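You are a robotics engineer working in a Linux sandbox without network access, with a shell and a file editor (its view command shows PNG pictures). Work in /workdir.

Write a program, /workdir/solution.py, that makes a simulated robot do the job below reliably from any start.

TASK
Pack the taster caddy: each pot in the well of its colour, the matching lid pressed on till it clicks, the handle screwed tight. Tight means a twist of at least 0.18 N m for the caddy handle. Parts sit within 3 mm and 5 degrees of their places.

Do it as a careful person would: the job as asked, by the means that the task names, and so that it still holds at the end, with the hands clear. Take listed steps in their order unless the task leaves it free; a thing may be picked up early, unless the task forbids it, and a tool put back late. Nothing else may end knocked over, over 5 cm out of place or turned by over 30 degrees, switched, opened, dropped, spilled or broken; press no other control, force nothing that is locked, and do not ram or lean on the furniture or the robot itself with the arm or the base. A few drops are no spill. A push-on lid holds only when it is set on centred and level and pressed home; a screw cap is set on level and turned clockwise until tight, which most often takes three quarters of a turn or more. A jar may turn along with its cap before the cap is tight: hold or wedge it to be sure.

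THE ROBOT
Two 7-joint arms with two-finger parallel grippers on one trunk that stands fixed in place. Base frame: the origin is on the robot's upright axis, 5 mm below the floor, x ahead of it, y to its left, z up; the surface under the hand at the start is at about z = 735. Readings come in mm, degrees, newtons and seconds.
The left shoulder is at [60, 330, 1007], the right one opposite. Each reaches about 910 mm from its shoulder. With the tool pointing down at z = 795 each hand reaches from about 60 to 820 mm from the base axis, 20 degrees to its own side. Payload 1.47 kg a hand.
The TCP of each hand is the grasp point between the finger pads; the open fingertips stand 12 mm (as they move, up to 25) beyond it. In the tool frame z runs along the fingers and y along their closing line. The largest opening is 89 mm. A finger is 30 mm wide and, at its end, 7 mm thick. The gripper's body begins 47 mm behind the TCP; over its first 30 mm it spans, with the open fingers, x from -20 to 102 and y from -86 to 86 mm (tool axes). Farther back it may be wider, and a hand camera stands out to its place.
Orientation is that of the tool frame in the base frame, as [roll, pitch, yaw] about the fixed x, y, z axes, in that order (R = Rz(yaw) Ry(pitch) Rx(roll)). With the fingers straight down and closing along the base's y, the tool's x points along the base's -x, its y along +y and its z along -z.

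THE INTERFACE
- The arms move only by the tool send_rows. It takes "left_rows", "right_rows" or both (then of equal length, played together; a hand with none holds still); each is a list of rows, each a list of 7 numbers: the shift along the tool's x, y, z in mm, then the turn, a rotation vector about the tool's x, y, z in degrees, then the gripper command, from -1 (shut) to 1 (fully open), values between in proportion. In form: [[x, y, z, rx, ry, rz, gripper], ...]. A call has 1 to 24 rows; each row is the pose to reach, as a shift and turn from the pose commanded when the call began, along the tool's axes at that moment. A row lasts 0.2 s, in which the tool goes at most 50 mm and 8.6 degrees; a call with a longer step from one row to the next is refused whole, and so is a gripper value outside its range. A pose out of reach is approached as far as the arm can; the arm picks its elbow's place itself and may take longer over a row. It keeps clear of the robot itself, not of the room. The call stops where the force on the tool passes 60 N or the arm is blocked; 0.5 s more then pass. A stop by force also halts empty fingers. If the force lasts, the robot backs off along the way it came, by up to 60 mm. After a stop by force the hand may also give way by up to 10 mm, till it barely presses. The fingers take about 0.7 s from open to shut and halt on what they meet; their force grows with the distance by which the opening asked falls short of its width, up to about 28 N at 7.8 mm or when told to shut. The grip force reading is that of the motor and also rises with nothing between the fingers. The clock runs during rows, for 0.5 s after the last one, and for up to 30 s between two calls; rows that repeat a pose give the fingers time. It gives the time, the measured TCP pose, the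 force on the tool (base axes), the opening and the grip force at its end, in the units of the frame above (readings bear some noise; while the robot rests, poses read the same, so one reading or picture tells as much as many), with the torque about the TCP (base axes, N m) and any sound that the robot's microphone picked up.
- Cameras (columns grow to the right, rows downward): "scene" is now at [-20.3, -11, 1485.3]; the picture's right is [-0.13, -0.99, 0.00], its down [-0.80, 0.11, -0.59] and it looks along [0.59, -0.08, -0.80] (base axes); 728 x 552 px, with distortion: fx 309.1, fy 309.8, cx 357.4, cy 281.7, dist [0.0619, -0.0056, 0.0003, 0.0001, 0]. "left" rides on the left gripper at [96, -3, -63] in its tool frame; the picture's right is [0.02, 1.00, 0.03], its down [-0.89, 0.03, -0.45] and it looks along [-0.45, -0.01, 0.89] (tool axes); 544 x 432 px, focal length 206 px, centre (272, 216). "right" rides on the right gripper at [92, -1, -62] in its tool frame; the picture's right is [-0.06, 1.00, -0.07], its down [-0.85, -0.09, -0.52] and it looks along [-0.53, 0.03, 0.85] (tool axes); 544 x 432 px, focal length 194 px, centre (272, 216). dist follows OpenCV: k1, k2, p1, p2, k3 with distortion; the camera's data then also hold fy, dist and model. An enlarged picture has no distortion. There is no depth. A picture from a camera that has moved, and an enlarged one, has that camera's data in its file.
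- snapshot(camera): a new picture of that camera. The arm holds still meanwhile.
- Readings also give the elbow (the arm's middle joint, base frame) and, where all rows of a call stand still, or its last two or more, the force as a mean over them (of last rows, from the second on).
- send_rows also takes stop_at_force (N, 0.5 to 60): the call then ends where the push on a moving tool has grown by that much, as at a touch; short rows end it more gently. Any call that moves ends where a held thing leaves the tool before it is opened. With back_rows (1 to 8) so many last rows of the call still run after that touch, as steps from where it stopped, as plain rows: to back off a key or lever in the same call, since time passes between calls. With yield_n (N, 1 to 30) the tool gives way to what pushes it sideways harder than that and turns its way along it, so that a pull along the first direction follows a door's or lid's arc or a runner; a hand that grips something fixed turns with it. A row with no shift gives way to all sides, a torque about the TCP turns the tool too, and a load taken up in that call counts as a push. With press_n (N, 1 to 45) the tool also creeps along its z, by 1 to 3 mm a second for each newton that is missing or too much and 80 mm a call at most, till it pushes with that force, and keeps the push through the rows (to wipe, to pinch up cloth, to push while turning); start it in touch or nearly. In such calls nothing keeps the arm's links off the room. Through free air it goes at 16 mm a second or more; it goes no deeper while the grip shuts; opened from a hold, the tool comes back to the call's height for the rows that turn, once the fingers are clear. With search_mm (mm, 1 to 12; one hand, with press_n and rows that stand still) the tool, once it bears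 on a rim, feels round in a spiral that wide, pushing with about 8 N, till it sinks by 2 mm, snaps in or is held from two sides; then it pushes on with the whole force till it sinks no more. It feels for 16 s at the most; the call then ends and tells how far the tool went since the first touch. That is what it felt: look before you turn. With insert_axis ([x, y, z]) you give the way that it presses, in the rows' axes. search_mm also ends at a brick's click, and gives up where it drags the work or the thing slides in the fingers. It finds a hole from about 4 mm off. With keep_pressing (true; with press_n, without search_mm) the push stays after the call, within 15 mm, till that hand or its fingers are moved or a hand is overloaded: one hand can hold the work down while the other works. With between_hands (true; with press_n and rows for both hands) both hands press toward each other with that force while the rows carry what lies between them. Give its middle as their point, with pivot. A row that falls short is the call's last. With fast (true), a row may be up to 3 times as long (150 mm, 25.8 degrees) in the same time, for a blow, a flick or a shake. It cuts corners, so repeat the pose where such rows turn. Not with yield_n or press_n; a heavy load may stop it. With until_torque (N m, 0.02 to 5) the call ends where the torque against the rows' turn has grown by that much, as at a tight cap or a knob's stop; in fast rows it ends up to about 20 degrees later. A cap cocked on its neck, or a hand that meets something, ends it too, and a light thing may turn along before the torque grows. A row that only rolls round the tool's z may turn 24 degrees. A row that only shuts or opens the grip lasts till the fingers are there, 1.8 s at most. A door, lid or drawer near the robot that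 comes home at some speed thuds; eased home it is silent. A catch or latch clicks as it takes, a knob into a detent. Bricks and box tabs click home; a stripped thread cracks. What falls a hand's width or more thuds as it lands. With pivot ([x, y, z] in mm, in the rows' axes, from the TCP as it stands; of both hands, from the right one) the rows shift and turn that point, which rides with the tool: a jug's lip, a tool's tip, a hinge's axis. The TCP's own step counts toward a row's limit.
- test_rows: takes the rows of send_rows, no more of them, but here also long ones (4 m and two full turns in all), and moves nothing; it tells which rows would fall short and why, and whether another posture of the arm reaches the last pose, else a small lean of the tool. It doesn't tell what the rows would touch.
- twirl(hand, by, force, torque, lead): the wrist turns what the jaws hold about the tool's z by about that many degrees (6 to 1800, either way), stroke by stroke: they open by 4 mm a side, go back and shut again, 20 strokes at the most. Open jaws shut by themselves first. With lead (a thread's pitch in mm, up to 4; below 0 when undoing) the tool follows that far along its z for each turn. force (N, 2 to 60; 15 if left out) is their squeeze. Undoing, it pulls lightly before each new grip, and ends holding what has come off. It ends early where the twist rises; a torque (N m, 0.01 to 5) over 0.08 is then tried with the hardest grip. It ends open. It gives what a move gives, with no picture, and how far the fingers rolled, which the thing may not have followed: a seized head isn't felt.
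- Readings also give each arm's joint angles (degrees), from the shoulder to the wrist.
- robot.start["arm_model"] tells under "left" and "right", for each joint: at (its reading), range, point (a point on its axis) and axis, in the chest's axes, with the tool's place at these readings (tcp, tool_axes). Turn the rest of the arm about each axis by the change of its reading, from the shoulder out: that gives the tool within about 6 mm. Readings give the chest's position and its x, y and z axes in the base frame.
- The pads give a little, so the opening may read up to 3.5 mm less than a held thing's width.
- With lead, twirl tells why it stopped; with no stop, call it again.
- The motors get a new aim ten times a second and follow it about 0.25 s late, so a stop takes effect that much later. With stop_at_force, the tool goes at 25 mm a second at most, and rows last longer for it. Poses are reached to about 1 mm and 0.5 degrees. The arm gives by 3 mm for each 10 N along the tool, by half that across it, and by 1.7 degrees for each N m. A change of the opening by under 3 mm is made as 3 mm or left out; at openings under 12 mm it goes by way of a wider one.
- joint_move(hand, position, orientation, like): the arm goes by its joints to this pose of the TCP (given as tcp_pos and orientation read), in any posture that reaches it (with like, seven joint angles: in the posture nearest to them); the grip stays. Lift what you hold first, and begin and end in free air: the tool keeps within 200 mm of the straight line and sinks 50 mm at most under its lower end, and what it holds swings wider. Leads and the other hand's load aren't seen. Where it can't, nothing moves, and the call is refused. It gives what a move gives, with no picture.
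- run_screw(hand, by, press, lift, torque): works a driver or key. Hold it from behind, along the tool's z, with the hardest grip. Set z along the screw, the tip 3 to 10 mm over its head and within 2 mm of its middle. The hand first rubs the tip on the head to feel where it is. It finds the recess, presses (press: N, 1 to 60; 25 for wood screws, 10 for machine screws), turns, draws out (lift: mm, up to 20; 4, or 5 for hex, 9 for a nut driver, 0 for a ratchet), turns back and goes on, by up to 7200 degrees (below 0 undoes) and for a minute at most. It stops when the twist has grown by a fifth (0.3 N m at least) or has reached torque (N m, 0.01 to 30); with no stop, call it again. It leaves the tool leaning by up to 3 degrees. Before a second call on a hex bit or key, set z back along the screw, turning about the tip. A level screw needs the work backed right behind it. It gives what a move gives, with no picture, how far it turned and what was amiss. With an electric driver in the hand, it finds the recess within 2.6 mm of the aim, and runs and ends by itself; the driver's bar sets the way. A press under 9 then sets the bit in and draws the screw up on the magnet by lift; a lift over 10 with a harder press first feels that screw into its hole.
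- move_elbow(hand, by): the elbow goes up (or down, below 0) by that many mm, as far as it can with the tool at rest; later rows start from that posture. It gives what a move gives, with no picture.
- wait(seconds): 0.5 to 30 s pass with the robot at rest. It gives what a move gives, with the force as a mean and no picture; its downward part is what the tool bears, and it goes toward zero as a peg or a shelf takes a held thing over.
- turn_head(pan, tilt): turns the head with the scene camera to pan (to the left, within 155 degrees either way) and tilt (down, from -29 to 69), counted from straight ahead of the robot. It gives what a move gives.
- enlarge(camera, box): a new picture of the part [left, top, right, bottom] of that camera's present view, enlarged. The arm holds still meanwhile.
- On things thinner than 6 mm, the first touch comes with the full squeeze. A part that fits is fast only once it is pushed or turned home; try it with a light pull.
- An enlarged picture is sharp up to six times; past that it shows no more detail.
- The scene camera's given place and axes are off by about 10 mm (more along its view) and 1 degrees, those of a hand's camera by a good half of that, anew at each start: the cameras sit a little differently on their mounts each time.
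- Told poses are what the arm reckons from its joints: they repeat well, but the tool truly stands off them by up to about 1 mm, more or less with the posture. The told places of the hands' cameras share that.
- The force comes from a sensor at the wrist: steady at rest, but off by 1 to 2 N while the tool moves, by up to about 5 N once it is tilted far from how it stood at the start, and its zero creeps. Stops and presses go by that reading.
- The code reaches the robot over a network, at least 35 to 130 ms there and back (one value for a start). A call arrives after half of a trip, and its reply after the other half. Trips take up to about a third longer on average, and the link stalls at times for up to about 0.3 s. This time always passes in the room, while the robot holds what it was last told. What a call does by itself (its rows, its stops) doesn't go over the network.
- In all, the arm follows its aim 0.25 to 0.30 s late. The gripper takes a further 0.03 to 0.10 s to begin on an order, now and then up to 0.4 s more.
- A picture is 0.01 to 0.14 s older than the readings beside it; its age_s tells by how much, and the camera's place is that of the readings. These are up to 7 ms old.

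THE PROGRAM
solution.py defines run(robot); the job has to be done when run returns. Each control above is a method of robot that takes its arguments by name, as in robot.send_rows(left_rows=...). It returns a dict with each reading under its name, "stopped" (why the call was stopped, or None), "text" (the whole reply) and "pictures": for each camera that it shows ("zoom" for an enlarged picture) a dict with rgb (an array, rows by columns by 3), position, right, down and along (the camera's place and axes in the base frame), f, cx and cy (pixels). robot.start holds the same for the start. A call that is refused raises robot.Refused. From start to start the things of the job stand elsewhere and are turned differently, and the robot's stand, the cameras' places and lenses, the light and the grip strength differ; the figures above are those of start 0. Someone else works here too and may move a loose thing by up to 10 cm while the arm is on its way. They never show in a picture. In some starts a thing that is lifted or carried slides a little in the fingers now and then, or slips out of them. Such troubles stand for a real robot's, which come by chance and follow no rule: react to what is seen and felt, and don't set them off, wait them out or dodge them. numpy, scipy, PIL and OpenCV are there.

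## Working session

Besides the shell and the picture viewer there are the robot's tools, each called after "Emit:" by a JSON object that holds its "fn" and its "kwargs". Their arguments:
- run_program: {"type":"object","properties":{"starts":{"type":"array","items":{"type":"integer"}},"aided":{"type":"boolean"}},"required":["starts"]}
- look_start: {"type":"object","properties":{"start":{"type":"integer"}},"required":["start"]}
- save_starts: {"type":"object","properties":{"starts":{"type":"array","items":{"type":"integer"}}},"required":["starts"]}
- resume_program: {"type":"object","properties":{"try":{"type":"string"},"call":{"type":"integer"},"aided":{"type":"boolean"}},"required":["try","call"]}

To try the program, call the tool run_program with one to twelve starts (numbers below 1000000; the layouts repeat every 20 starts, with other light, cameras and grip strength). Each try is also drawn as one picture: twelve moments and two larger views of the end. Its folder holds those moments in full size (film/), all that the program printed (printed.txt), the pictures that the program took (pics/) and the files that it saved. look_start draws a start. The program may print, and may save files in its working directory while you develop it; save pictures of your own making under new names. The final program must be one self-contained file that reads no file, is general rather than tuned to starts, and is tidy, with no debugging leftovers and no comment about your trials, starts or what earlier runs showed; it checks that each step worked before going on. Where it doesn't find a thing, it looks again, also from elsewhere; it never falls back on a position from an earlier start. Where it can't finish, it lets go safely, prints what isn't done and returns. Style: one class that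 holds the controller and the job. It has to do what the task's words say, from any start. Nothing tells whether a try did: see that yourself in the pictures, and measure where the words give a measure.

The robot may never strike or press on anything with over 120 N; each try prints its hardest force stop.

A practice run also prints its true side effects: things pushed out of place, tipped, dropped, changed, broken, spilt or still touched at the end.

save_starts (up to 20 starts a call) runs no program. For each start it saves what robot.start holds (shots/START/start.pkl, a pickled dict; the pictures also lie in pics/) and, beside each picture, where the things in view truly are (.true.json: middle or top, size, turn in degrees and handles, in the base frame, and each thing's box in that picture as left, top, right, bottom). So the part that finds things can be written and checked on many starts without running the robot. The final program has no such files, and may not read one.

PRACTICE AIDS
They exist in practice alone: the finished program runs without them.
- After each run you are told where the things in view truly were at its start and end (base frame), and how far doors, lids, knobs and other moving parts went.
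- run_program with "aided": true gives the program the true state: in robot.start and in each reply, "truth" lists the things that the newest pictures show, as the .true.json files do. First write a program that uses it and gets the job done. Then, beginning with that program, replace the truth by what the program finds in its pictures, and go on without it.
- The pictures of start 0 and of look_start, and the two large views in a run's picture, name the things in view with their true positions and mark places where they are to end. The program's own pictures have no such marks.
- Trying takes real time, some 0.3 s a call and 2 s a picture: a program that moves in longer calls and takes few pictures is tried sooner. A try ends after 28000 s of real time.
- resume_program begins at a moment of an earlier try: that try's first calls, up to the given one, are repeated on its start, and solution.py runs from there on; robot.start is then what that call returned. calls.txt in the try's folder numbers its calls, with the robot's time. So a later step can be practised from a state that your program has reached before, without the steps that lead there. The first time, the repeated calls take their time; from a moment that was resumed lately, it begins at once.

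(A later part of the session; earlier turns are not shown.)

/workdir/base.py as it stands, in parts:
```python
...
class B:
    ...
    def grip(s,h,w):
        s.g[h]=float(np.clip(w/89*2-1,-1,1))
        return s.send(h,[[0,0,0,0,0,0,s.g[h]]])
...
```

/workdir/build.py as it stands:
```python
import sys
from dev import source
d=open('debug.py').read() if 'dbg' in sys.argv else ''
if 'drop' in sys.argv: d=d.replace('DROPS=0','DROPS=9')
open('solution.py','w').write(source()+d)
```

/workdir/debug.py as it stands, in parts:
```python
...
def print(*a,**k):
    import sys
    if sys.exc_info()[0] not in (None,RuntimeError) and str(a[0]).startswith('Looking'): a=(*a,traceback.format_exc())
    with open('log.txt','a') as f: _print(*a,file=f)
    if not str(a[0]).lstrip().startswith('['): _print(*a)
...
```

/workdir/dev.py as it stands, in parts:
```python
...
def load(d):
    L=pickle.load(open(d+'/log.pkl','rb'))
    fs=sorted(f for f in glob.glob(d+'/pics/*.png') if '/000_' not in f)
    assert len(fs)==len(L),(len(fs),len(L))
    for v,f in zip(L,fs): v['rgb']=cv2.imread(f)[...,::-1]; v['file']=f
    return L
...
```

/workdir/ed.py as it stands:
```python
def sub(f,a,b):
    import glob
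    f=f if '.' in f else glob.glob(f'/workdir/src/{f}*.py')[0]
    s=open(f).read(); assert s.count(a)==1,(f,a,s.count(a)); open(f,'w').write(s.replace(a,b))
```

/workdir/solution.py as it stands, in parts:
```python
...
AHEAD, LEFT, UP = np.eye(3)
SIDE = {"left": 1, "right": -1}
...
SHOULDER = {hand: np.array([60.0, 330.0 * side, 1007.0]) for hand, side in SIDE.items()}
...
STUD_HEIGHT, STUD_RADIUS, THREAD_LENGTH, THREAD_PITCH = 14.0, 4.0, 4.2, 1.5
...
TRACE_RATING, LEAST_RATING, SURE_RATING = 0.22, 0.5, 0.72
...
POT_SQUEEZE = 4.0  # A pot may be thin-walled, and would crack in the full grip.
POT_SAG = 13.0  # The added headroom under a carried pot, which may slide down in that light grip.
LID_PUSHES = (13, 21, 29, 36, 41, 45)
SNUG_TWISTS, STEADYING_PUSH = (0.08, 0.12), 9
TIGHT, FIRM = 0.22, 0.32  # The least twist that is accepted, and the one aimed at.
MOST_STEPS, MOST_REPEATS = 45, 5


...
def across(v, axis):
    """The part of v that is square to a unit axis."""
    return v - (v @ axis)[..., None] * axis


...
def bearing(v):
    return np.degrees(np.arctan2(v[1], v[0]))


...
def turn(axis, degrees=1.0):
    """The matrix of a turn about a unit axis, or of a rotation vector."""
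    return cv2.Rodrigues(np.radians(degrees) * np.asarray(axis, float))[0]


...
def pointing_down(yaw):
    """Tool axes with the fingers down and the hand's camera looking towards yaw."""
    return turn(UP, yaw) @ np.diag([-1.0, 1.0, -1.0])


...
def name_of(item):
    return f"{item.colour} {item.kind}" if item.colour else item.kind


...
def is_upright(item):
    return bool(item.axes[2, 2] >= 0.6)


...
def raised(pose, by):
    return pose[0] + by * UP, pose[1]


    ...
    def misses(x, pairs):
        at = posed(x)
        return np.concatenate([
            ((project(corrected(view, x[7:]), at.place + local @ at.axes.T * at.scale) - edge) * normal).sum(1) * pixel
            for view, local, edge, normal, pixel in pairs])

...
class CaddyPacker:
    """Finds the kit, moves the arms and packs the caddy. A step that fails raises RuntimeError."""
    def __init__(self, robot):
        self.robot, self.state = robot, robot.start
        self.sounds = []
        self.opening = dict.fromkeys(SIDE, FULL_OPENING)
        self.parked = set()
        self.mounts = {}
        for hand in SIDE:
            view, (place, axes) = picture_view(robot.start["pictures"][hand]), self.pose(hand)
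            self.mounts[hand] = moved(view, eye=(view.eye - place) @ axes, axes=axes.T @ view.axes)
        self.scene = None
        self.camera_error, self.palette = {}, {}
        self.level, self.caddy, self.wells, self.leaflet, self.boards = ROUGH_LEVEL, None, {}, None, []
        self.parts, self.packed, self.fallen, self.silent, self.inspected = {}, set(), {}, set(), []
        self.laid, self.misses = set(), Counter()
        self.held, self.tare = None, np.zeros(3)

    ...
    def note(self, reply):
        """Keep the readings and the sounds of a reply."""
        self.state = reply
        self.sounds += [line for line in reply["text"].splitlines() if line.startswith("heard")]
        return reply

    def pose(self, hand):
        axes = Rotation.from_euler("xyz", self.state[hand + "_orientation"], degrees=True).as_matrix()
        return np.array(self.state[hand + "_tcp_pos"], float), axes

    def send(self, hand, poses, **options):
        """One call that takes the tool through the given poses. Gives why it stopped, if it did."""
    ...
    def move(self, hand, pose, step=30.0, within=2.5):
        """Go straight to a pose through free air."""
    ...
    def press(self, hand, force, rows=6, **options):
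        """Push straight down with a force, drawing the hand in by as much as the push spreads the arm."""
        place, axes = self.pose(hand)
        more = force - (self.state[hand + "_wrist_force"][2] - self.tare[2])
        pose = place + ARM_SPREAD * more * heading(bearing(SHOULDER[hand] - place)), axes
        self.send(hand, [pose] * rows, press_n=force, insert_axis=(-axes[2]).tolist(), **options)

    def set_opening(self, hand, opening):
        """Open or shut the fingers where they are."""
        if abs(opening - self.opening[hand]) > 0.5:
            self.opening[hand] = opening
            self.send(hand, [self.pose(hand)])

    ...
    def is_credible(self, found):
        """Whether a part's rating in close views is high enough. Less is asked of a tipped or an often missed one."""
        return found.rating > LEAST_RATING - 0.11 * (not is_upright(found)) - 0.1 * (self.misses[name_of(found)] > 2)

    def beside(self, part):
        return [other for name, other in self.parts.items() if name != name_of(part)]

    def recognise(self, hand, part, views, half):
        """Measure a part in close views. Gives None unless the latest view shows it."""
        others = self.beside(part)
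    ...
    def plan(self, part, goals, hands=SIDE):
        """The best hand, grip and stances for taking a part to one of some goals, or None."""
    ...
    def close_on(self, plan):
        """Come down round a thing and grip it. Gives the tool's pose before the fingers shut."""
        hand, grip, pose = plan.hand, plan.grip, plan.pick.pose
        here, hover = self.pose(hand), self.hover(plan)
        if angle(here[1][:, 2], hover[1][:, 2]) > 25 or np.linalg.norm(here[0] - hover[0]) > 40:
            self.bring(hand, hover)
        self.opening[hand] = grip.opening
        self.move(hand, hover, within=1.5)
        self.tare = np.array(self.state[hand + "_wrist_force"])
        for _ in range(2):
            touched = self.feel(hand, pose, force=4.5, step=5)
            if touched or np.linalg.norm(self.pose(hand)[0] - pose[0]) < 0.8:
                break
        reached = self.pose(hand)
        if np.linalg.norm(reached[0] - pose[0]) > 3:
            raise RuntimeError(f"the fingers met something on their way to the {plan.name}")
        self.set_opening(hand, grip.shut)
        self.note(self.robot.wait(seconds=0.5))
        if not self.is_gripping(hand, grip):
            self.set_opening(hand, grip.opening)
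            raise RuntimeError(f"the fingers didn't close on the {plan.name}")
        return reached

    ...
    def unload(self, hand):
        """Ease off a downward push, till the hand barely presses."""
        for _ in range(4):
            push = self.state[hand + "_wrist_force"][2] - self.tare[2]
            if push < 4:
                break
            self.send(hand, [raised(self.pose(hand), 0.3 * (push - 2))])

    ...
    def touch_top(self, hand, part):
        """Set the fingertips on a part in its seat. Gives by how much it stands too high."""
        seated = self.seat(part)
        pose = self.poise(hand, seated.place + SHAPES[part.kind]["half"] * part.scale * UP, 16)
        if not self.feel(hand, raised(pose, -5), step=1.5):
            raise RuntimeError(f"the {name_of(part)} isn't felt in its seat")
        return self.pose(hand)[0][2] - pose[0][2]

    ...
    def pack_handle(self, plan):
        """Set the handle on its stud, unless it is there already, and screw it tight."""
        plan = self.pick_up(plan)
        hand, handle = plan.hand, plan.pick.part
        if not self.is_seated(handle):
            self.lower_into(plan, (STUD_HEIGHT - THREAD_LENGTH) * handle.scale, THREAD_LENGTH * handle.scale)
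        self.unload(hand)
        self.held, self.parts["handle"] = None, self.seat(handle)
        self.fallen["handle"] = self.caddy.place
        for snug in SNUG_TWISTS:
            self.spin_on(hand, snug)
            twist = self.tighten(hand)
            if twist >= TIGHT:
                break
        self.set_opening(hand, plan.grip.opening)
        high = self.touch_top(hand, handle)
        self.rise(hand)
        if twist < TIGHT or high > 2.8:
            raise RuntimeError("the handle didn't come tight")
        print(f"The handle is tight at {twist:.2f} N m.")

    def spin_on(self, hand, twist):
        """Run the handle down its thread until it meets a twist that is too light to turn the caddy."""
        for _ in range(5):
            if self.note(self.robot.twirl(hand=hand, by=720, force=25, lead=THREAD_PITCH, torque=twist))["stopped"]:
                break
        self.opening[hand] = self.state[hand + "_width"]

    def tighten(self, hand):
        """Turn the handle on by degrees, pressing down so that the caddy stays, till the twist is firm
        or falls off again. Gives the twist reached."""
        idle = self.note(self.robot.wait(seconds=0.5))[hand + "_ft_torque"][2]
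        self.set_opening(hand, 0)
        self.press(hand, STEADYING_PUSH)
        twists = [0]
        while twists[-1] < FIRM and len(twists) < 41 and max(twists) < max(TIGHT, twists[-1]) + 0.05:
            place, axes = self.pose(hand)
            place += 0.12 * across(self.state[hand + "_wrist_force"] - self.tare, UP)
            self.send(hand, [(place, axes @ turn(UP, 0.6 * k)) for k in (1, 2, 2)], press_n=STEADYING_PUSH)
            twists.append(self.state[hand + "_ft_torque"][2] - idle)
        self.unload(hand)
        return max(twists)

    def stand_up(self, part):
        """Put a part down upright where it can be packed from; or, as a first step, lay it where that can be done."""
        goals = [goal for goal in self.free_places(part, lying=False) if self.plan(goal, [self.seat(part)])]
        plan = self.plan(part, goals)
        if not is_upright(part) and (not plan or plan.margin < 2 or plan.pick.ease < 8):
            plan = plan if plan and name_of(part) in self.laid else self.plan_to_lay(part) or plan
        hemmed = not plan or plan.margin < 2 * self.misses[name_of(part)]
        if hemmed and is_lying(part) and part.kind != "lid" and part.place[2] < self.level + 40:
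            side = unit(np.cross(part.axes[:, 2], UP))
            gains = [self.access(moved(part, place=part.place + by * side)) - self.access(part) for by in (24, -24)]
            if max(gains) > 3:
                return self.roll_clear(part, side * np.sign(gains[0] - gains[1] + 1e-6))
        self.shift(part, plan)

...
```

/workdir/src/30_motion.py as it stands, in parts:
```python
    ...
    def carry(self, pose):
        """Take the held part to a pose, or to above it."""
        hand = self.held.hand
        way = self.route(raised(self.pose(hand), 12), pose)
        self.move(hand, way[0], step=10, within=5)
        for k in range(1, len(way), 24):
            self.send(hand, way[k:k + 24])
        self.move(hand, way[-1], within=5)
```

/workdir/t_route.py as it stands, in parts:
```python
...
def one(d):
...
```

View /workdir/tmp/m.png

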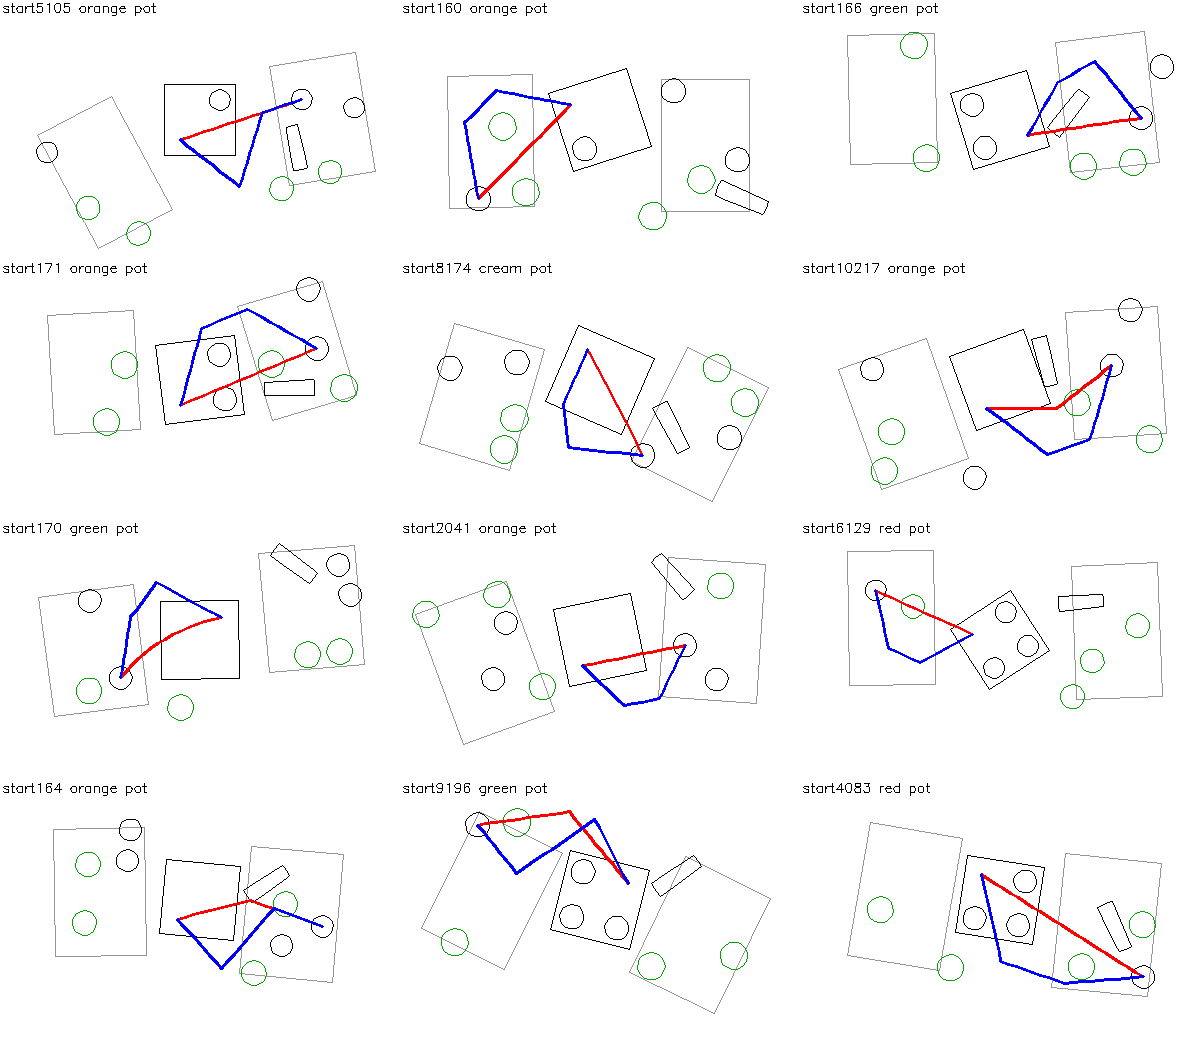

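```bash
cd /workdir && python3 - <<'E'
from ed import sub
import glob
sub('30','raised(self.pose(hand), 12), pose)','raised(self.pose(hand), 15), pose)')
sub('00','POT_SAG = 13.0','POT_SAG = 7.0')
sub('30','self.laid, self.misses = set(), Counter()','self.laid, self.misses, self.not_there = set(), Counter(), []')
sub('50','''            self.set_opening(hand, grip.opening)
            raise RuntimeError(f"the fingers didn't close''','''            self.set_opening(hand, grip.opening)
            self.not_there.append(plan.pick.part)
            raise RuntimeError(f"the fingers didn't close''')
sub('40','''        """Whether a part's rating in close views is high enough. Less is asked of a tipped or an often missed one."""
        return found.rating > LEAST_RATING - 0.11 * (not is_upright(found)) - 0.1 * (self.misses[name_of(found)] > 2)
''','''        """Whether a part's rating in close views is high enough. Less is asked of a tipped or an often
        missed part, and more of a pot where the fingers have closed on nothing more than once."""
        name = name_of(found)
        vain = sum(name_of(part) == name and np.linalg.norm(part.place - found.place) < 30 for part in self.not_there)
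        if found.kind == "pot" and vain > 1:
            return found.rating > SURE_RATING
        return found.rating > LEAST_RATING - 0.11 * (not is_upright(found)) - 0.1 * (self.misses[name] > 2)
''')
sub('00','''SNUG_TWISTS, STEADYING_PUSH = (0.08, 0.12), 9
TIGHT, FIRM = 0.22, 0.32  # The least twist that is accepted, and the one aimed at.
MOST_STEPS, MOST_REPEATS = 45, 5
''','''FREE_TURN, STEADYING_PUSH = 960, 9  # The handle's turn while it is still loose, and the push on it from then on.
SNUG, TIGHT, FIRM = 0.08, 0.22, 0.32  # The twist that tells of its seat, the least one accepted, and the one aimed at.
MOST_STEPS, MOST_REPEATS, MOST_STROKES = 45, 5, 16
''')
f=glob.glob('src/60*.py')[0]; s=open(f).read()
a=s.index('        for snug in SNUG_TWISTS:'); b=s.index('        high = self.touch_top(hand, handle)')
s=s[:a]+'''        self.note(self.robot.twirl(hand=hand, by=FREE_TURN, force=25, lead=THREAD_PITCH, torque=SNUG))
        self.opening[hand] = self.state[hand + "_width"]
        for _ in range(MOST_STROKES):
            twist = self.tighten(hand)
            self.set_opening(hand, plan.grip.opening)
            if twist >= TIGHT:
                break
'''+s[b:]
a=s.index('    def spin_on('); b=s.index('    def stand_up(')
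s=s[:a]+'''    def tighten(self, hand):
        """Grip the handle anew and turn it by one stroke, pressing down so that the caddy stays. Once it is snug,
        go on by degrees till the twist is firm or falls off again. Gives the twist reached."""
        place = self.pose(hand)[0]
        self.move(hand, (place, pointing_down(bearing(place - SHOULDER[hand]) + 260)), within=1.5)
        idle = self.note(self.robot.wait(seconds=0.5))[hand + "_ft_torque"][2]
        self.tare = np.array(self.state[hand + "_wrist_force"])
        self.set_opening(hand, 0)
        self.press(hand, STEADYING_PUSH)
        twists = [self.screw(hand, range(5, 121, 5), until_torque=SNUG) - idle]
        while SNUG < twists[-1] < FIRM and len(twists) < 41 and max(twists) < max(TIGHT, twists[-1]) + 0.05:
            twists.append(self.screw(hand, (0.6, 1.2, 1.2)) - idle)
        self.unload(hand)
        return max(twists)

    def screw(self, hand, turns, **options):
        """Turn the tool clockwise under a push, giving way to a sideways load. Gives the torque at the wrist."""
        place, axes = self.pose(hand)
        place += 0.12 * across(self.state[hand + "_wrist_force"] - self.tare, UP)
        self.send(hand, [(place, axes @ turn(UP, by)) for by in turns], press_n=STEADYING_PUSH, **options)
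        return self.state[hand + "_ft_torque"][2]

'''+s[b:]
open(f,'w').write(s)
E
cat > mkscrew.py <<'E'
"""mkscrew.py: solution.py that only screws the handle on (resume at the call before the first twirl)."""
import subprocess
subprocess.run(['python3','build.py'])
open('solution.py','a').write('''

def run(robot):
    s=CaddyPacker.__new__(CaddyPacker); s.robot=robot; s.state=robot.start; s.sounds=[]; s.held=None
    hand=min(SIDE,key=lambda h:s.state[h+'_tcp_pos'][2]); w=s.state[hand+'_width']; s.opening={hand:0}
    def say(m): print(m,s.state['t'],s.state[hand+'_tcp_pos'],s.state[hand+'_orientation'],'F',s.state[hand+'_wrist_force'],'T',s.state[hand+'_ft_torque'][2],'q7',s.state[hand+'_joint angles'][6],'w',s.state[hand+'_width'],(s.state['stopped'] or '')[:22])
    f=s.screw; small=[]
    def screw(h,t,**k):
        o=f(h,t,**k); say(' stroke') if k else small.append(o); return o
    s.screw=screw
    s.note(robot.twirl(hand=hand,by=FREE_TURN,force=25,lead=THREAD_PITCH,torque=SNUG)); say('twirl')
    s.opening[hand]=s.state[hand+'_width']
    for _ in range(MOST_STROKES):
        twist=s.tighten(hand); s.set_opening(hand,w+17)
        if small: print(small); small.clear()
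        if twist>=TIGHT: break
    say(f'end {twist:.2f} {s.sounds}')
''')
E
python3 mkscrew.py
```

```text
(no output)
```

Emit:
{"fn": "resume_program", "kwargs": {"try": "051_start38398", "call": 446}}

```text
start 38398: the program ran to its end; ended at 970 s after 111 calls; force stops 0; side effects: the hand isn't clear of caddy handle; picture: runs/055_start38398/film.png
truly, at the start (base frame, mm): taster caddy middle [503.0, 118.0, 742.0], turned -103.0 degrees; red cracker pot middle [527.0, -153.0, 757.0], turned -114.0 degrees; green cracker pot middle [728.0, 221.0, 749.0], turned 174.0 degrees; orange cracker pot middle [696.0, 374.0, 757.0], turned 27.0 degrees; cream cracker pot middle [564.0, -23.0, 757.0], turned -158.0 degrees; red pot lid middle [486.0, 306.0, 737.0], turned 33.0 degrees; green pot lid middle [418.0, -10.0, 737.0], turned -116.0 degrees; orange pot lid middle [548.0, 386.0, 737.0], turned 56.0 degrees; cream pot lid middle [331.0, -143.0, 729.0], turned -20.0 degrees; caddy handle middle [656.0, -30.0, 742.0], turned 30.0 degrees; caddy parts board middle [515.0, -96.0, 727.0], turned -95.0 degrees; caddy parts board middle [597.0, 356.0, 727.0], turned -115.0 degrees; brown mailer left lid wing middle [470.0, -342.0, 725.0], turned to 0.0 degrees (shut 90.0, open 0.0); brown mailer left back ear middle [383.0, -369.0, 725.0], turned to 0.0 degrees (shut 90.0, open 0.0); brown mailer left inner wall middle [277.0, -353.0, 725.0], turned to 0.0 degrees (shut 90.0, open 0.0); brown mailer left wall top middle [291.0, -379.0, 725.0], turned to 0.0 degrees (shut 90.0, open 0.0)
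truly, at the end (base frame, mm): taster caddy middle [507.0, 120.0, 742.0], turned -103.0 degrees; red cracker pot middle [560.0, 152.0, 759.0], turned -90.0 degrees; green cracker pot middle [540.0, 65.0, 759.0], turned 154.0 degrees; orange cracker pot middle [473.0, 173.0, 759.0], turned 4.0 degrees; cream cracker pot middle [453.0, 87.0, 759.0], turned -158.0 degrees; red pot lid middle [560.0, 152.0, 782.0], turned 21.0 degrees; green pot lid middle [540.0, 65.0, 782.0], turned -115.0 degrees; orange pot lid middle [473.0, 173.0, 782.0], turned 32.0 degrees; cream pot lid middle [453.0, 87.0, 782.0], turned 23.0 degrees; caddy handle middle [507.0, 120.0, 797.0], turned -6.0 degrees; caddy parts board middle [514.0, -96.0, 727.0], turned -95.0 degrees; caddy parts board middle [597.0, 356.0, 727.0], turned -115.0 degrees; brown mailer right front ear middle [339.0, -665.0, 725.0], turned to -0.0 degrees (shut 90.0, open 0.0); brown mailer front wall middle [283.0, -557.0, 725.0], turned to 0.0 degrees (shut 90.0, open 0.0); cracker sample box middle [319.0, -860.0, 738.0], turned -17.0 degrees; caddy leaflet middle [846.0, 15.0, 856.0], turned -102.0 degrees
truly, parts that move: brown mailer left lid wing turns from 90 (shut) to 0 (open) degrees: 0 at the start, 0 to 0 on the way, 0 at the end; brown mailer left back ear turns from 90 (shut) to 0 (open) degrees: 0 at the start, 0 to 0 on the way, 0 at the end; brown mailer left inner wall turns from 90 (shut) to 0 (open) degrees: 0 at the start, 0 to 0 on the way, 0 at the end; brown mailer left wall top turns from 90 (shut) to 0 (open) degrees: 0 at the start, 0 to 0 on the way, 0 at the end; brown mailer tuck flap turns from 90 (shut) to 0 (open) degrees: -0 at the start, -0 to -0 on the way, -0 at the end;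 brown mailer right front ear turns from 90 (shut) to 0 (open) degrees: -0 at the start, -0 to -0 on the way, -0 at the end; brown mailer front wall turns from 90 (shut) to 0 (open) degrees: 0 at the start, 0 to 0 on the way, 0 at the end; brown mailer right outer wall turns from 90 (shut) to 0 (open) degrees: 0 at the start, 0 to 0 on the way, 0 at the end
twirl 793.7 [509.7, 117.3, 844.7] [179.4, -0.1, -120.4] F [-0.1, 0.1, -0.1] T 0.0 q7 -90.3 w 45.4 
 stroke 811.0 [509.6, 113.8, 844.5] [179.8, -0.5, -65.2] F [-3.1, -2.0, 11.0] T 0.04 q7 -36.7 w 31.3 
 stroke 828.5 [508.7, 117.9, 842.0] [-180.0, -0.1, -65.2] F [-2.7, 2.6, 10.5] T 0.03 q7 -36.3 w 31.3 
 stroke 845.1 [507.5, 119.0, 839.9] [179.8, -0.2, -65.3] F [-2.8, 1.4, 8.7] T 0.03 q7 -36.4 w 31.3 
 stroke 861.8 [507.0, 118.7, 837.4] [-179.9, -0.1, -65.3] F [0.5, 1.8, 7.7] T 0.03 q7 -35.8 w 31.3 
 stroke 879.4 [505.6, 118.7, 835.2] [179.7, -0.3, -65.4] F [-2.5, 0.7, 9.9] T 0.04 q7 -36.0 w 31.3 
 stroke 896.7 [504.6, 119.3, 833.1] [-180.0, -0.2, -54.2] F [-1.3, -0.1, 1.0] T -0.03 q7 -24.6 w 31.0 stopped in row 23 (lef
 stroke 906.7 [505.3, 119.4, 832.9] [179.8, 0.0, 54.0] F [-0.4, 0.1, 0.0] T -0.06 q7 79.8 w 31.0 stopped in row 2 (left
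 stroke 913.6 [505.2, 119.5, 833.0] [179.8, 0.0, 54.0] F [-0.3, 0.5, 0.5] T -0.05 q7 79.7 w 31.0 stopped in row 2 (left
 stroke 920.6 [505.2, 119.5, 833.0] [179.8, 0.0, 53.6] F [-0.5, 0.2, -0.3] T -0.06 q7 79.3 w 31.3 stopped in row 2 (left
 stroke 927.5 [505.1, 119.5, 833.0] [179.8, 0.0, 54.3] F [-0.2, 0.2, 0.0] T -0.03 q7 80.0 w 31.3 stopped in row 2 (left
 stroke 934.3 [505.2, 119.5, 833.1] [179.7, 0.0, 53.4] F [-0.3, 0.3, -0.2] T -0.06 q7 79.1 w 31.3 stopped in row 2 (left
 stroke 941.2 [505.3, 119.4, 833.1] [-179.9, 0.3, 54.2] F [-0.7, 0.2, 0.1] T -0.05 q7 79.6 w 31.3 stopped in row 2 (left
 stroke 948.1 [505.8, 119.6, 833.1] [179.7, 0.0, 54.3] F [0.4, 0.2, -0.4] T -0.05 q7 80.0 w 31.3 stopped in row 2 (left
 stroke 955.2 [505.8, 119.2, 833.0] [-180.0, 0.3, 54.6] F [0.4, -0.3, 0.1] T -0.02 q7 80.0 w 31.3 stopped in row 2 (left
 stroke 962.0 [505.9, 119.3, 833.2] [-179.8, -0.1, 53.8] F [-0.2, 0.6, -0.1] T -0.03 q7 79.8 w 31.3 stopped in row 2 (left
 stroke 969.3 [506.3, 119.0, 833.2] [-179.9, -0.2, 53.8] F [-0.2, 0.2, 0.1] T -0.04 q7 79.8 w 31.3 stopped in row 2 (left
end -0.05 [] 970.3 [506.3, 118.9, 833.2] [-179.9, -0.2, 53.8] F [0.0, -0.3, -0.2] T 0.01 q7 79.9 w 47.5
```

```bash
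cd /workdir && python3 - <<'E'
from ed import sub
import glob
f=glob.glob('src/60*.py')[0]; s=open(f).read()
s=s.replace('twist = self.tighten(hand)','twist = self.tighten(hand, plan.place.pose[0][2])')
a=s.index('    def tighten('); b=s.index('    def stand_up(')
s=s[:a]+'''    def tighten(self, hand, height):
        """Grip the handle anew and turn it by one stroke, pressing down so that the caddy stays. Once it is snug,
        go on by degrees till the twist is firm or falls off again. Gives the twist reached."""
        place = np.r_[self.pose(hand)[0][:2], height]
        self.move(hand, (place, pointing_down(bearing(place - SHOULDER[hand]) + 260)), within=1.5)
        idle = self.note(self.robot.wait(seconds=0.5))[hand + "_ft_torque"][2]
        self.tare = np.array(self.state[hand + "_wrist_force"])
        self.set_opening(hand, 0)
        self.press(hand, STEADYING_PUSH)
        twists = [0]
        if self.screw(hand, range(5, 121, 5), until_torque=SNUG):
            self.press(hand, STEADYING_PUSH)
            while twists[-1] < FIRM and len(twists) < 41 and max(twists) < max(TIGHT, twists[-1]) + 0.05:
                self.screw(hand, (0.6, 1.2, 1.2))
                twists.append(self.state[hand + "_ft_torque"][2] - idle)
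        self.unload(hand)
        return max(twists)

    def screw(self, hand, turns, **options):
        """Turn the tool clockwise under a push, giving way to a sideways load. Gives why it stopped, if it did."""
        place, axes = self.pose(hand)
        place += 0.12 * across(self.state[hand + "_wrist_force"] - self.tare, UP)
        return self.send(hand, [(place, axes @ turn(UP, by)) for by in turns], press_n=STEADYING_PUSH, **options)

'''+s[b:]
open(f,'w').write(s)
t=open('mkscrew.py').read()
t=t.replace("small.append(o)","small.append(s.state[hand+'_ft_torque'][2])").replace("twist=s.tighten(hand)","twist=s.tighten(hand,z)").replace("s.opening={hand:0}","s.opening={hand:0}; z=s.state[hand+'_tcp_pos'][2]-3.5")
open('mkscrew.py','w').write(t)
E
python3 mkscrew.py
```

```text
(no output)
```

Emit:
{"fn": "resume_program", "kwargs": {"try": "051_start38398", "call": 446}}

```text
start 38398: the program ran to its end; ended at 926 s after 71 calls; force stops 0; side effects: the hand isn't clear of caddy handle; picture: runs/056_start38398/film.png
truly, at the start (base frame, mm): taster caddy middle [503.0, 118.0, 742.0], turned -103.0 degrees; red cracker pot middle [527.0, -153.0, 757.0], turned -114.0 degrees; green cracker pot middle [728.0, 221.0, 749.0], turned 174.0 degrees; orange cracker pot middle [696.0, 374.0, 757.0], turned 27.0 degrees; cream cracker pot middle [564.0, -23.0, 757.0], turned -158.0 degrees; red pot lid middle [486.0, 306.0, 737.0], turned 33.0 degrees; green pot lid middle [418.0, -10.0, 737.0], turned -116.0 degrees; orange pot lid middle [548.0, 386.0, 737.0], turned 56.0 degrees; cream pot lid middle [331.0, -143.0, 729.0], turned -20.0 degrees; caddy handle middle [656.0, -30.0, 742.0], turned 30.0 degrees; caddy parts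 board middle [515.0, -96.0, 727.0], turned -95.0 degrees; caddy parts board middle [597.0, 356.0, 727.0], turned -115.0 degrees; brown mailer left lid wing middle [470.0, -342.0, 725.0], turned to 0.0 degrees (shut 90.0, open 0.0); brown mailer left back ear middle [383.0, -369.0, 725.0], turned to 0.0 degrees (shut 90.0, open 0.0); brown mailer left inner wall middle [277.0, -353.0, 725.0], turned to 0.0 degrees (shut 90.0, open 0.0); brown mailer left wall top middle [291.0, -379.0, 725.0], turned to 0.0 degrees (shut 90.0, open 0.0)
truly, at the end (base frame, mm): taster caddy middle [506.0, 118.0, 742.0], turned -114.0 degrees; red cracker pot middle [565.0, 140.0, 759.0], turned -101.0 degrees; green cracker pot middle [529.0, 59.0, 759.0], turned 144.0 degrees; orange cracker pot middle [484.0, 177.0, 759.0], turned -7.0 degrees; cream cracker pot middle [447.0, 96.0, 759.0], turned -169.0 degrees; red pot lid middle [565.0, 140.0, 782.0], turned 11.0 degrees; green pot lid middle [529.0, 59.0, 782.0], turned -125.0 degrees; orange pot lid middle [484.0, 177.0, 782.0], turned 21.0 degrees; cream pot lid middle [447.0, 96.0, 782.0], turned 12.0 degrees; caddy handle middle [506.0, 118.0, 797.0], turned -17.0 degrees; caddy parts board middle [514.0, -96.0, 727.0], turned -95.0 degrees; caddy parts board middle [597.0, 356.0, 727.0], turned -115.0 degrees; brown mailer right front ear middle [339.0, -665.0, 725.0], turned to -0.0 degrees (shut 90.0, open 0.0); brown mailer front wall middle [283.0, -557.0, 725.0], turned to 0.0 degrees (shut 90.0, open 0.0); cracker sample box middle [319.0, -860.0, 738.0], turned -17.0 degrees; caddy leaflet middle [846.0, 15.0, 856.0], turned -102.0 degrees
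truly, parts that move: brown mailer left lid wing turns from 90 (shut) to 0 (open) degrees: 0 at the start, 0 to 0 on the way, 0 at the end; brown mailer left back ear turns from 90 (shut) to 0 (open) degrees: 0 at the start, 0 to 0 on the way, 0 at the end; brown mailer left inner wall turns from 90 (shut) to 0 (open) degrees: 0 at the start, 0 to 0 on the way, 0 at the end; brown mailer left wall top turns from 90 (shut) to 0 (open) degrees: 0 at the start, 0 to 0 on the way, 0 at the end; brown mailer right front ear turns from 90 (shut) to 0 (open) degrees: -0 at the start, -0 to -0 on the way, -0 at the end; brown mailer front wall turns from 90 (shut) to 0 (open) degrees: 0 at the start, 0 to 0 on the way, 0 at the end
twirl 793.7 [509.7, 117.3, 844.7] [179.4, -0.1, -120.4] F [-0.1, 0.1, -0.1] T 0.0 q7 -90.3 w 45.4 
 stroke 811.0 [509.4, 113.7, 842.9] [-180.0, -0.2, -65.5] F [-2.3, -2.5, 8.9] T 0.04 q7 -36.4 w 31.3 
 stroke 829.8 [510.0, 116.3, 842.0] [-179.8, -0.3, -65.2] F [0.0, 2.1, 7.8] T 0.03 q7 -36.1 w 31.3 
 stroke 849.0 [508.6, 116.4, 842.4] [-179.9, 0.1, -65.1] F [-2.1, 1.9, 9.4] T 0.02 q7 -35.5 w 31.3 
 stroke 864.9 [507.2, 117.7, 842.6] [-180.0, -0.2, -65.8] F [-1.7, 2.0, 9.0] T 0.02 q7 -36.5 w 31.3 
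 stroke 881.5 [506.5, 118.0, 842.4] [-179.9, -0.1, -65.5] F [-2.2, 3.3, 9.9] T 0.03 q7 -35.9 w 31.3 
 stroke 898.9 [506.3, 117.5, 842.8] [179.9, -0.4, -50.2] F [-0.3, 1.0, 0.7] T -0.05 q7 -21.3 w 31.3 stopped in row 23 (lef
[0.11, 0.12, 0.13, 0.13, 0.14, 0.17, 0.17, 0.16, 0.18, 0.16, 0.19, 0.19, 0.19, 0.19, 0.19, 0.29, 0.36]
end 0.35 [] 925.8 [506.0, 117.4, 842.4] [-179.7, -0.7, -70.1] F [-0.1, 0.0, -0.2] T 0.01 q7 -40.6 w 47.5
```

Emit:
{"fn": "resume_program", "kwargs": {"try": "051_start34314", "call": 422}}

```text
start 34314: the program ran to its end; ended at 820 s after 67 calls; force stops 0; side effects: the hand isn't clear of caddy handle; picture: runs/057_start34314/film.png
truly, at the start (base frame, mm): taster caddy middle [698.0, -51.0, 743.0], turned 67.0 degrees; red cracker pot middle [555.0, -338.0, 759.0], turned -177.0 degrees; green cracker pot middle [710.0, 281.0, 759.0], turned -102.0 degrees; orange cracker pot middle [723.0, 132.0, 759.0], turned -85.0 degrees; cream cracker pot middle [517.0, -147.0, 759.0], turned -81.0 degrees; red pot lid middle [529.0, 161.0, 735.0], turned 111.0 degrees; green pot lid middle [598.0, 138.0, 735.0], turned -96.0 degrees; orange pot lid middle [709.0, -310.0, 735.0], turned -112.0 degrees; cream pot lid middle [632.0, -372.0, 735.0], turned 116.0 degrees; caddy handle middle [577.0, -211.0, 746.0], turned -152.0 degrees; caddy parts board middle [644.0, 210.0, 725.0], turned -108.0 degrees; caddy parts board middle [582.0, -271.0, 725.0], turned -118.0 degrees
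truly, at the end (base frame, mm): taster caddy middle [686.0, -54.0, 743.0], turned 66.0 degrees; red cracker pot middle [616.0, -81.0, 762.0], turned -154.0 degrees; green cracker pot middle [658.0, 15.0, 762.0], turned -127.0 degrees; orange cracker pot middle [711.0, -123.0, 762.0], turned -147.0 degrees; cream cracker pot middle [755.0, -27.0, 762.0], turned 3.0 degrees; red pot lid middle [616.0, -81.0, 789.0], turned 86.0 degrees; green pot lid middle [658.0, 15.0, 789.0], turned -109.0 degrees; orange pot lid middle [711.0, -123.0, 789.0], turned -101.0 degrees; cream pot lid middle [755.0, -27.0, 789.0], turned 91.0 degrees; caddy handle middle [686.0, -54.0, 807.0], turned -118.0 degrees; caddy leaflet middle [951.0, -84.0, 854.0], turned -94.0 degrees; caddy parts board middle [582.0, -271.0, 725.0], turned -118.0 degrees; caddy parts board middle [644.0, 210.0, 725.0], turned -108.0 degrees
truly, parts that move: brown mailer front wall turns from 90 (shut) to 0 (open) degrees: 0 at the start, 0 to 0 on the way, 0 at the end; brown mailer right front ear turns from 90 (shut) to 0 (open) degrees: -0 at the start, -0 to -0 on the way, -0 at the end; brown mailer left front ear turns from 90 (shut) to 0 (open) degrees: -0 at the start, -0 to -0 on the way, -0 at the end; brown mailer right outer wall turns from 90 (shut) to 0 (open) degrees: 0 at the start, 0 to 0 on the way, 0 at the end; brown mailer right wall top turns from 90 (shut) to 0 (open) degrees: 0 at the start, 0 to 0 on the way, 0 at the end; brown mailer left inner wall turns from 90 (shut) to 0 (open) degrees: 0 at the start, 0 to 0 on the way, 0 at the end; brown mailer left wall top turns from 90 (shut) to 0 (open) degrees: 0 at the start, 0 to 0 on the way, 0 at the end; brown mailer left back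 ear turns from 90 (shut) to 0 (open) degrees: 0 at the start, 0 to 0 on the way, 0 at the end
twirl 709.6 [686.8, -54.0, 860.3] [179.2, -0.4, -49.1] F [-0.1, -0.2, -0.2] T 0.02 q7 71.4 w 54.0 
 stroke 724.4 [686.9, -54.4, 858.2] [179.8, -0.2, -16.0] F [-2.7, -1.3, 8.9] T 0.04 q7 39.7 w 36.4 
 stroke 742.9 [686.7, -54.6, 858.0] [-180.0, -0.5, -16.3] F [0.8, -0.1, 8.7] T 0.05 q7 39.8 w 36.4 
 stroke 761.7 [686.3, -54.3, 857.8] [-180.0, -0.2, -16.4] F [-2.7, -0.9, 7.8] T 0.04 q7 39.7 w 36.4 
 stroke 780.6 [686.2, -54.4, 858.4] [179.9, -0.4, -16.3] F [-2.7, -0.4, 9.0] T 0.05 q7 39.5 w 36.4 
 stroke 795.5 [685.5, -55.5, 859.1] [179.6, -0.1, 85.8] F [0.8, -0.3, 0.7] T -0.08 q7 -56.2 w 36.4 stopped in row 5 (righ
[0.15, 0.16, 0.17, 0.18, 0.19, 0.19, 0.2, 0.19, 0.22, 0.21, 0.21, 0.22, 0.23, 0.33, 0.79]
end 0.77 [] 820.2 [685.1, -55.6, 859.0] [179.5, -0.6, 69.5] F [-0.1, -0.1, 0.0] T 0.02 q7 -40.9 w 54.0
```

Emit:
{"fn": "resume_program", "kwargs": {"try": "047_start23083", "call": 392}}

```text
start 23083: the program ran to its end; ended at 760 s after 44 calls; force stops 0; side effects: the hand isn't clear of caddy handle; picture: runs/058_start23083/film.png
truly, at the start (base frame, mm): taster caddy middle [607.0, 26.0, 746.0], turned -99.0 degrees; red cracker pot middle [435.0, -292.0, 762.0], turned 78.0 degrees; green cracker pot middle [750.0, 260.0, 762.0], turned 142.0 degrees; orange cracker pot middle [642.0, -234.0, 762.0], turned -151.0 degrees; cream cracker pot middle [560.0, 227.0, 762.0], turned 128.0 degrees; red pot lid middle [456.0, 137.0, 736.0], turned 158.0 degrees; green pot lid middle [549.0, -291.0, 739.0], turned 26.0 degrees; orange pot lid middle [456.0, -156.0, 739.0], turned 116.0 degrees; cream pot lid middle [585.0, 292.0, 739.0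], turned -155.0 degrees; caddy handle middle [547.0, -230.0, 750.0], turned -156.0 degrees; caddy parts board middle [547.0, -206.0, 729.0], turned -96.0 degrees; caddy parts board middle [609.0, 237.0, 729.0], turned -100.0 degrees
truly, at the end (base frame, mm): taster caddy middle [607.0, 26.0, 746.0], turned -99.0 degrees; red cracker pot middle [662.0, 68.0, 764.0], turned 113.0 degrees; green cracker pot middle [647.0, -30.0, 764.0], turned 117.0 degrees; orange cracker pot middle [565.0, 82.0, 764.0], turned -128.0 degrees; cream cracker pot middle [550.0, -15.0, 764.0], turned 104.0 degrees; red pot lid middle [662.0, 68.0, 790.0], turned -178.0 degrees; green pot lid middle [647.0, -30.0, 790.0], turned 50.0 degrees; orange pot lid middle [565.0, 82.0, 790.0], turned 139.0 degrees; cream pot lid middle [550.0, -15.0, 790.0], turned 169.0 degrees; caddy handle middle [607.0, 26.0, 807.0], turned 23.0 degrees; caddy parts board middle [609.0, 237.0, 729.0], turned -100.0 degrees; caddy parts board middle [547.0, -206.0, 729.0], turned -96.0 degrees; caddy leaflet middle [944.0, 85.0, 858.0], turned -100.0 degrees
truly, parts that move: brown mailer right front ear turns from 90 (shut) to 0 (open) degrees: -0 at the start, -0 to -0 on the way, -0 at the end; brown mailer right inner wall turns from 90 (shut) to 0 (open) degrees: 0 at the start, 0 to 0 on the way, 0 at the end; brown mailer right wall top turns from 90 (shut) to 0 (open) degrees: 0 at the start, 0 to 0 on the way, 0 at the end; brown mailer right outer wall turns from 90 (shut) to 0 (open) degrees: 0 at the start, 0 to 0 on the way, 0 at the end; brown mailer front wall turns from 90 (shut) to 0 (open) degrees: 0 at the start, 0 to 0 on the way, 0 at the end; brown mailer right back ear turns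 from 90 (shut) to 0 (open) degrees: 0 at the start, 0 to 0 on the way, 0 at the end; brown mailer left inner wall turns from 90 (shut) to 0 (open) degrees: 0 at the start, 0 to 0 on the way, 0 at the end; brown mailer left front ear turns from 90 (shut) to 0 (open) degrees: -0 at the start, -0 to -0 on the way, -0 at the end
twirl 686.8 [605.7, 25.9, 856.4] [-179.6, 0.2, -48.4] F [-0.2, 0.5, 0.2] T -0.01 q7 79.8 w 50.7 
 stroke 702.8 [607.0, 25.8, 855.4] [-179.9, -0.2, -6.9] F [-1.4, -1.3, 9.8] T 0.01 q7 41.2 w 33.3 
 stroke 721.2 [605.8, 26.3, 855.1] [179.9, 0.0, -6.7] F [-3.4, 1.0, 9.0] T 0.01 q7 40.9 w 33.3 
 stroke 735.2 [606.1, 24.8, 855.8] [-180.0, 0.1, 84.4] F [0.3, 0.7, 0.4] T -0.1 q7 -43.7 w 33.3 stopped in row 7 (righ
[0.09, 0.09, 0.1, 0.1, 0.11, 0.12, 0.12, 0.13, 0.15, 0.14, 0.13, 0.13, 0.14, 0.14, 0.43]
end 0.44 [] 759.7 [605.7, 25.0, 855.6] [179.7, -0.3, 67.5] F [0.0, 0.6, 0.2] T -0.01 q7 -28.0 w 51.2
```

```bash
cd /workdir && python3 build.py && python3 lint.py | grep -v "^no doc" && awk 'length>120' solution.py | wc -l; grep -n "SNUG_TWISTS\|spin_on" solution.py; tail -4 solution.py; mkdir -p old/v059 && cp src/[0-9]*.py solution.py old/v059/
```

```text
unused method __init__
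unused fn run
1838 lines
0


def run(robot):
    CaddyPacker(robot).run()
```

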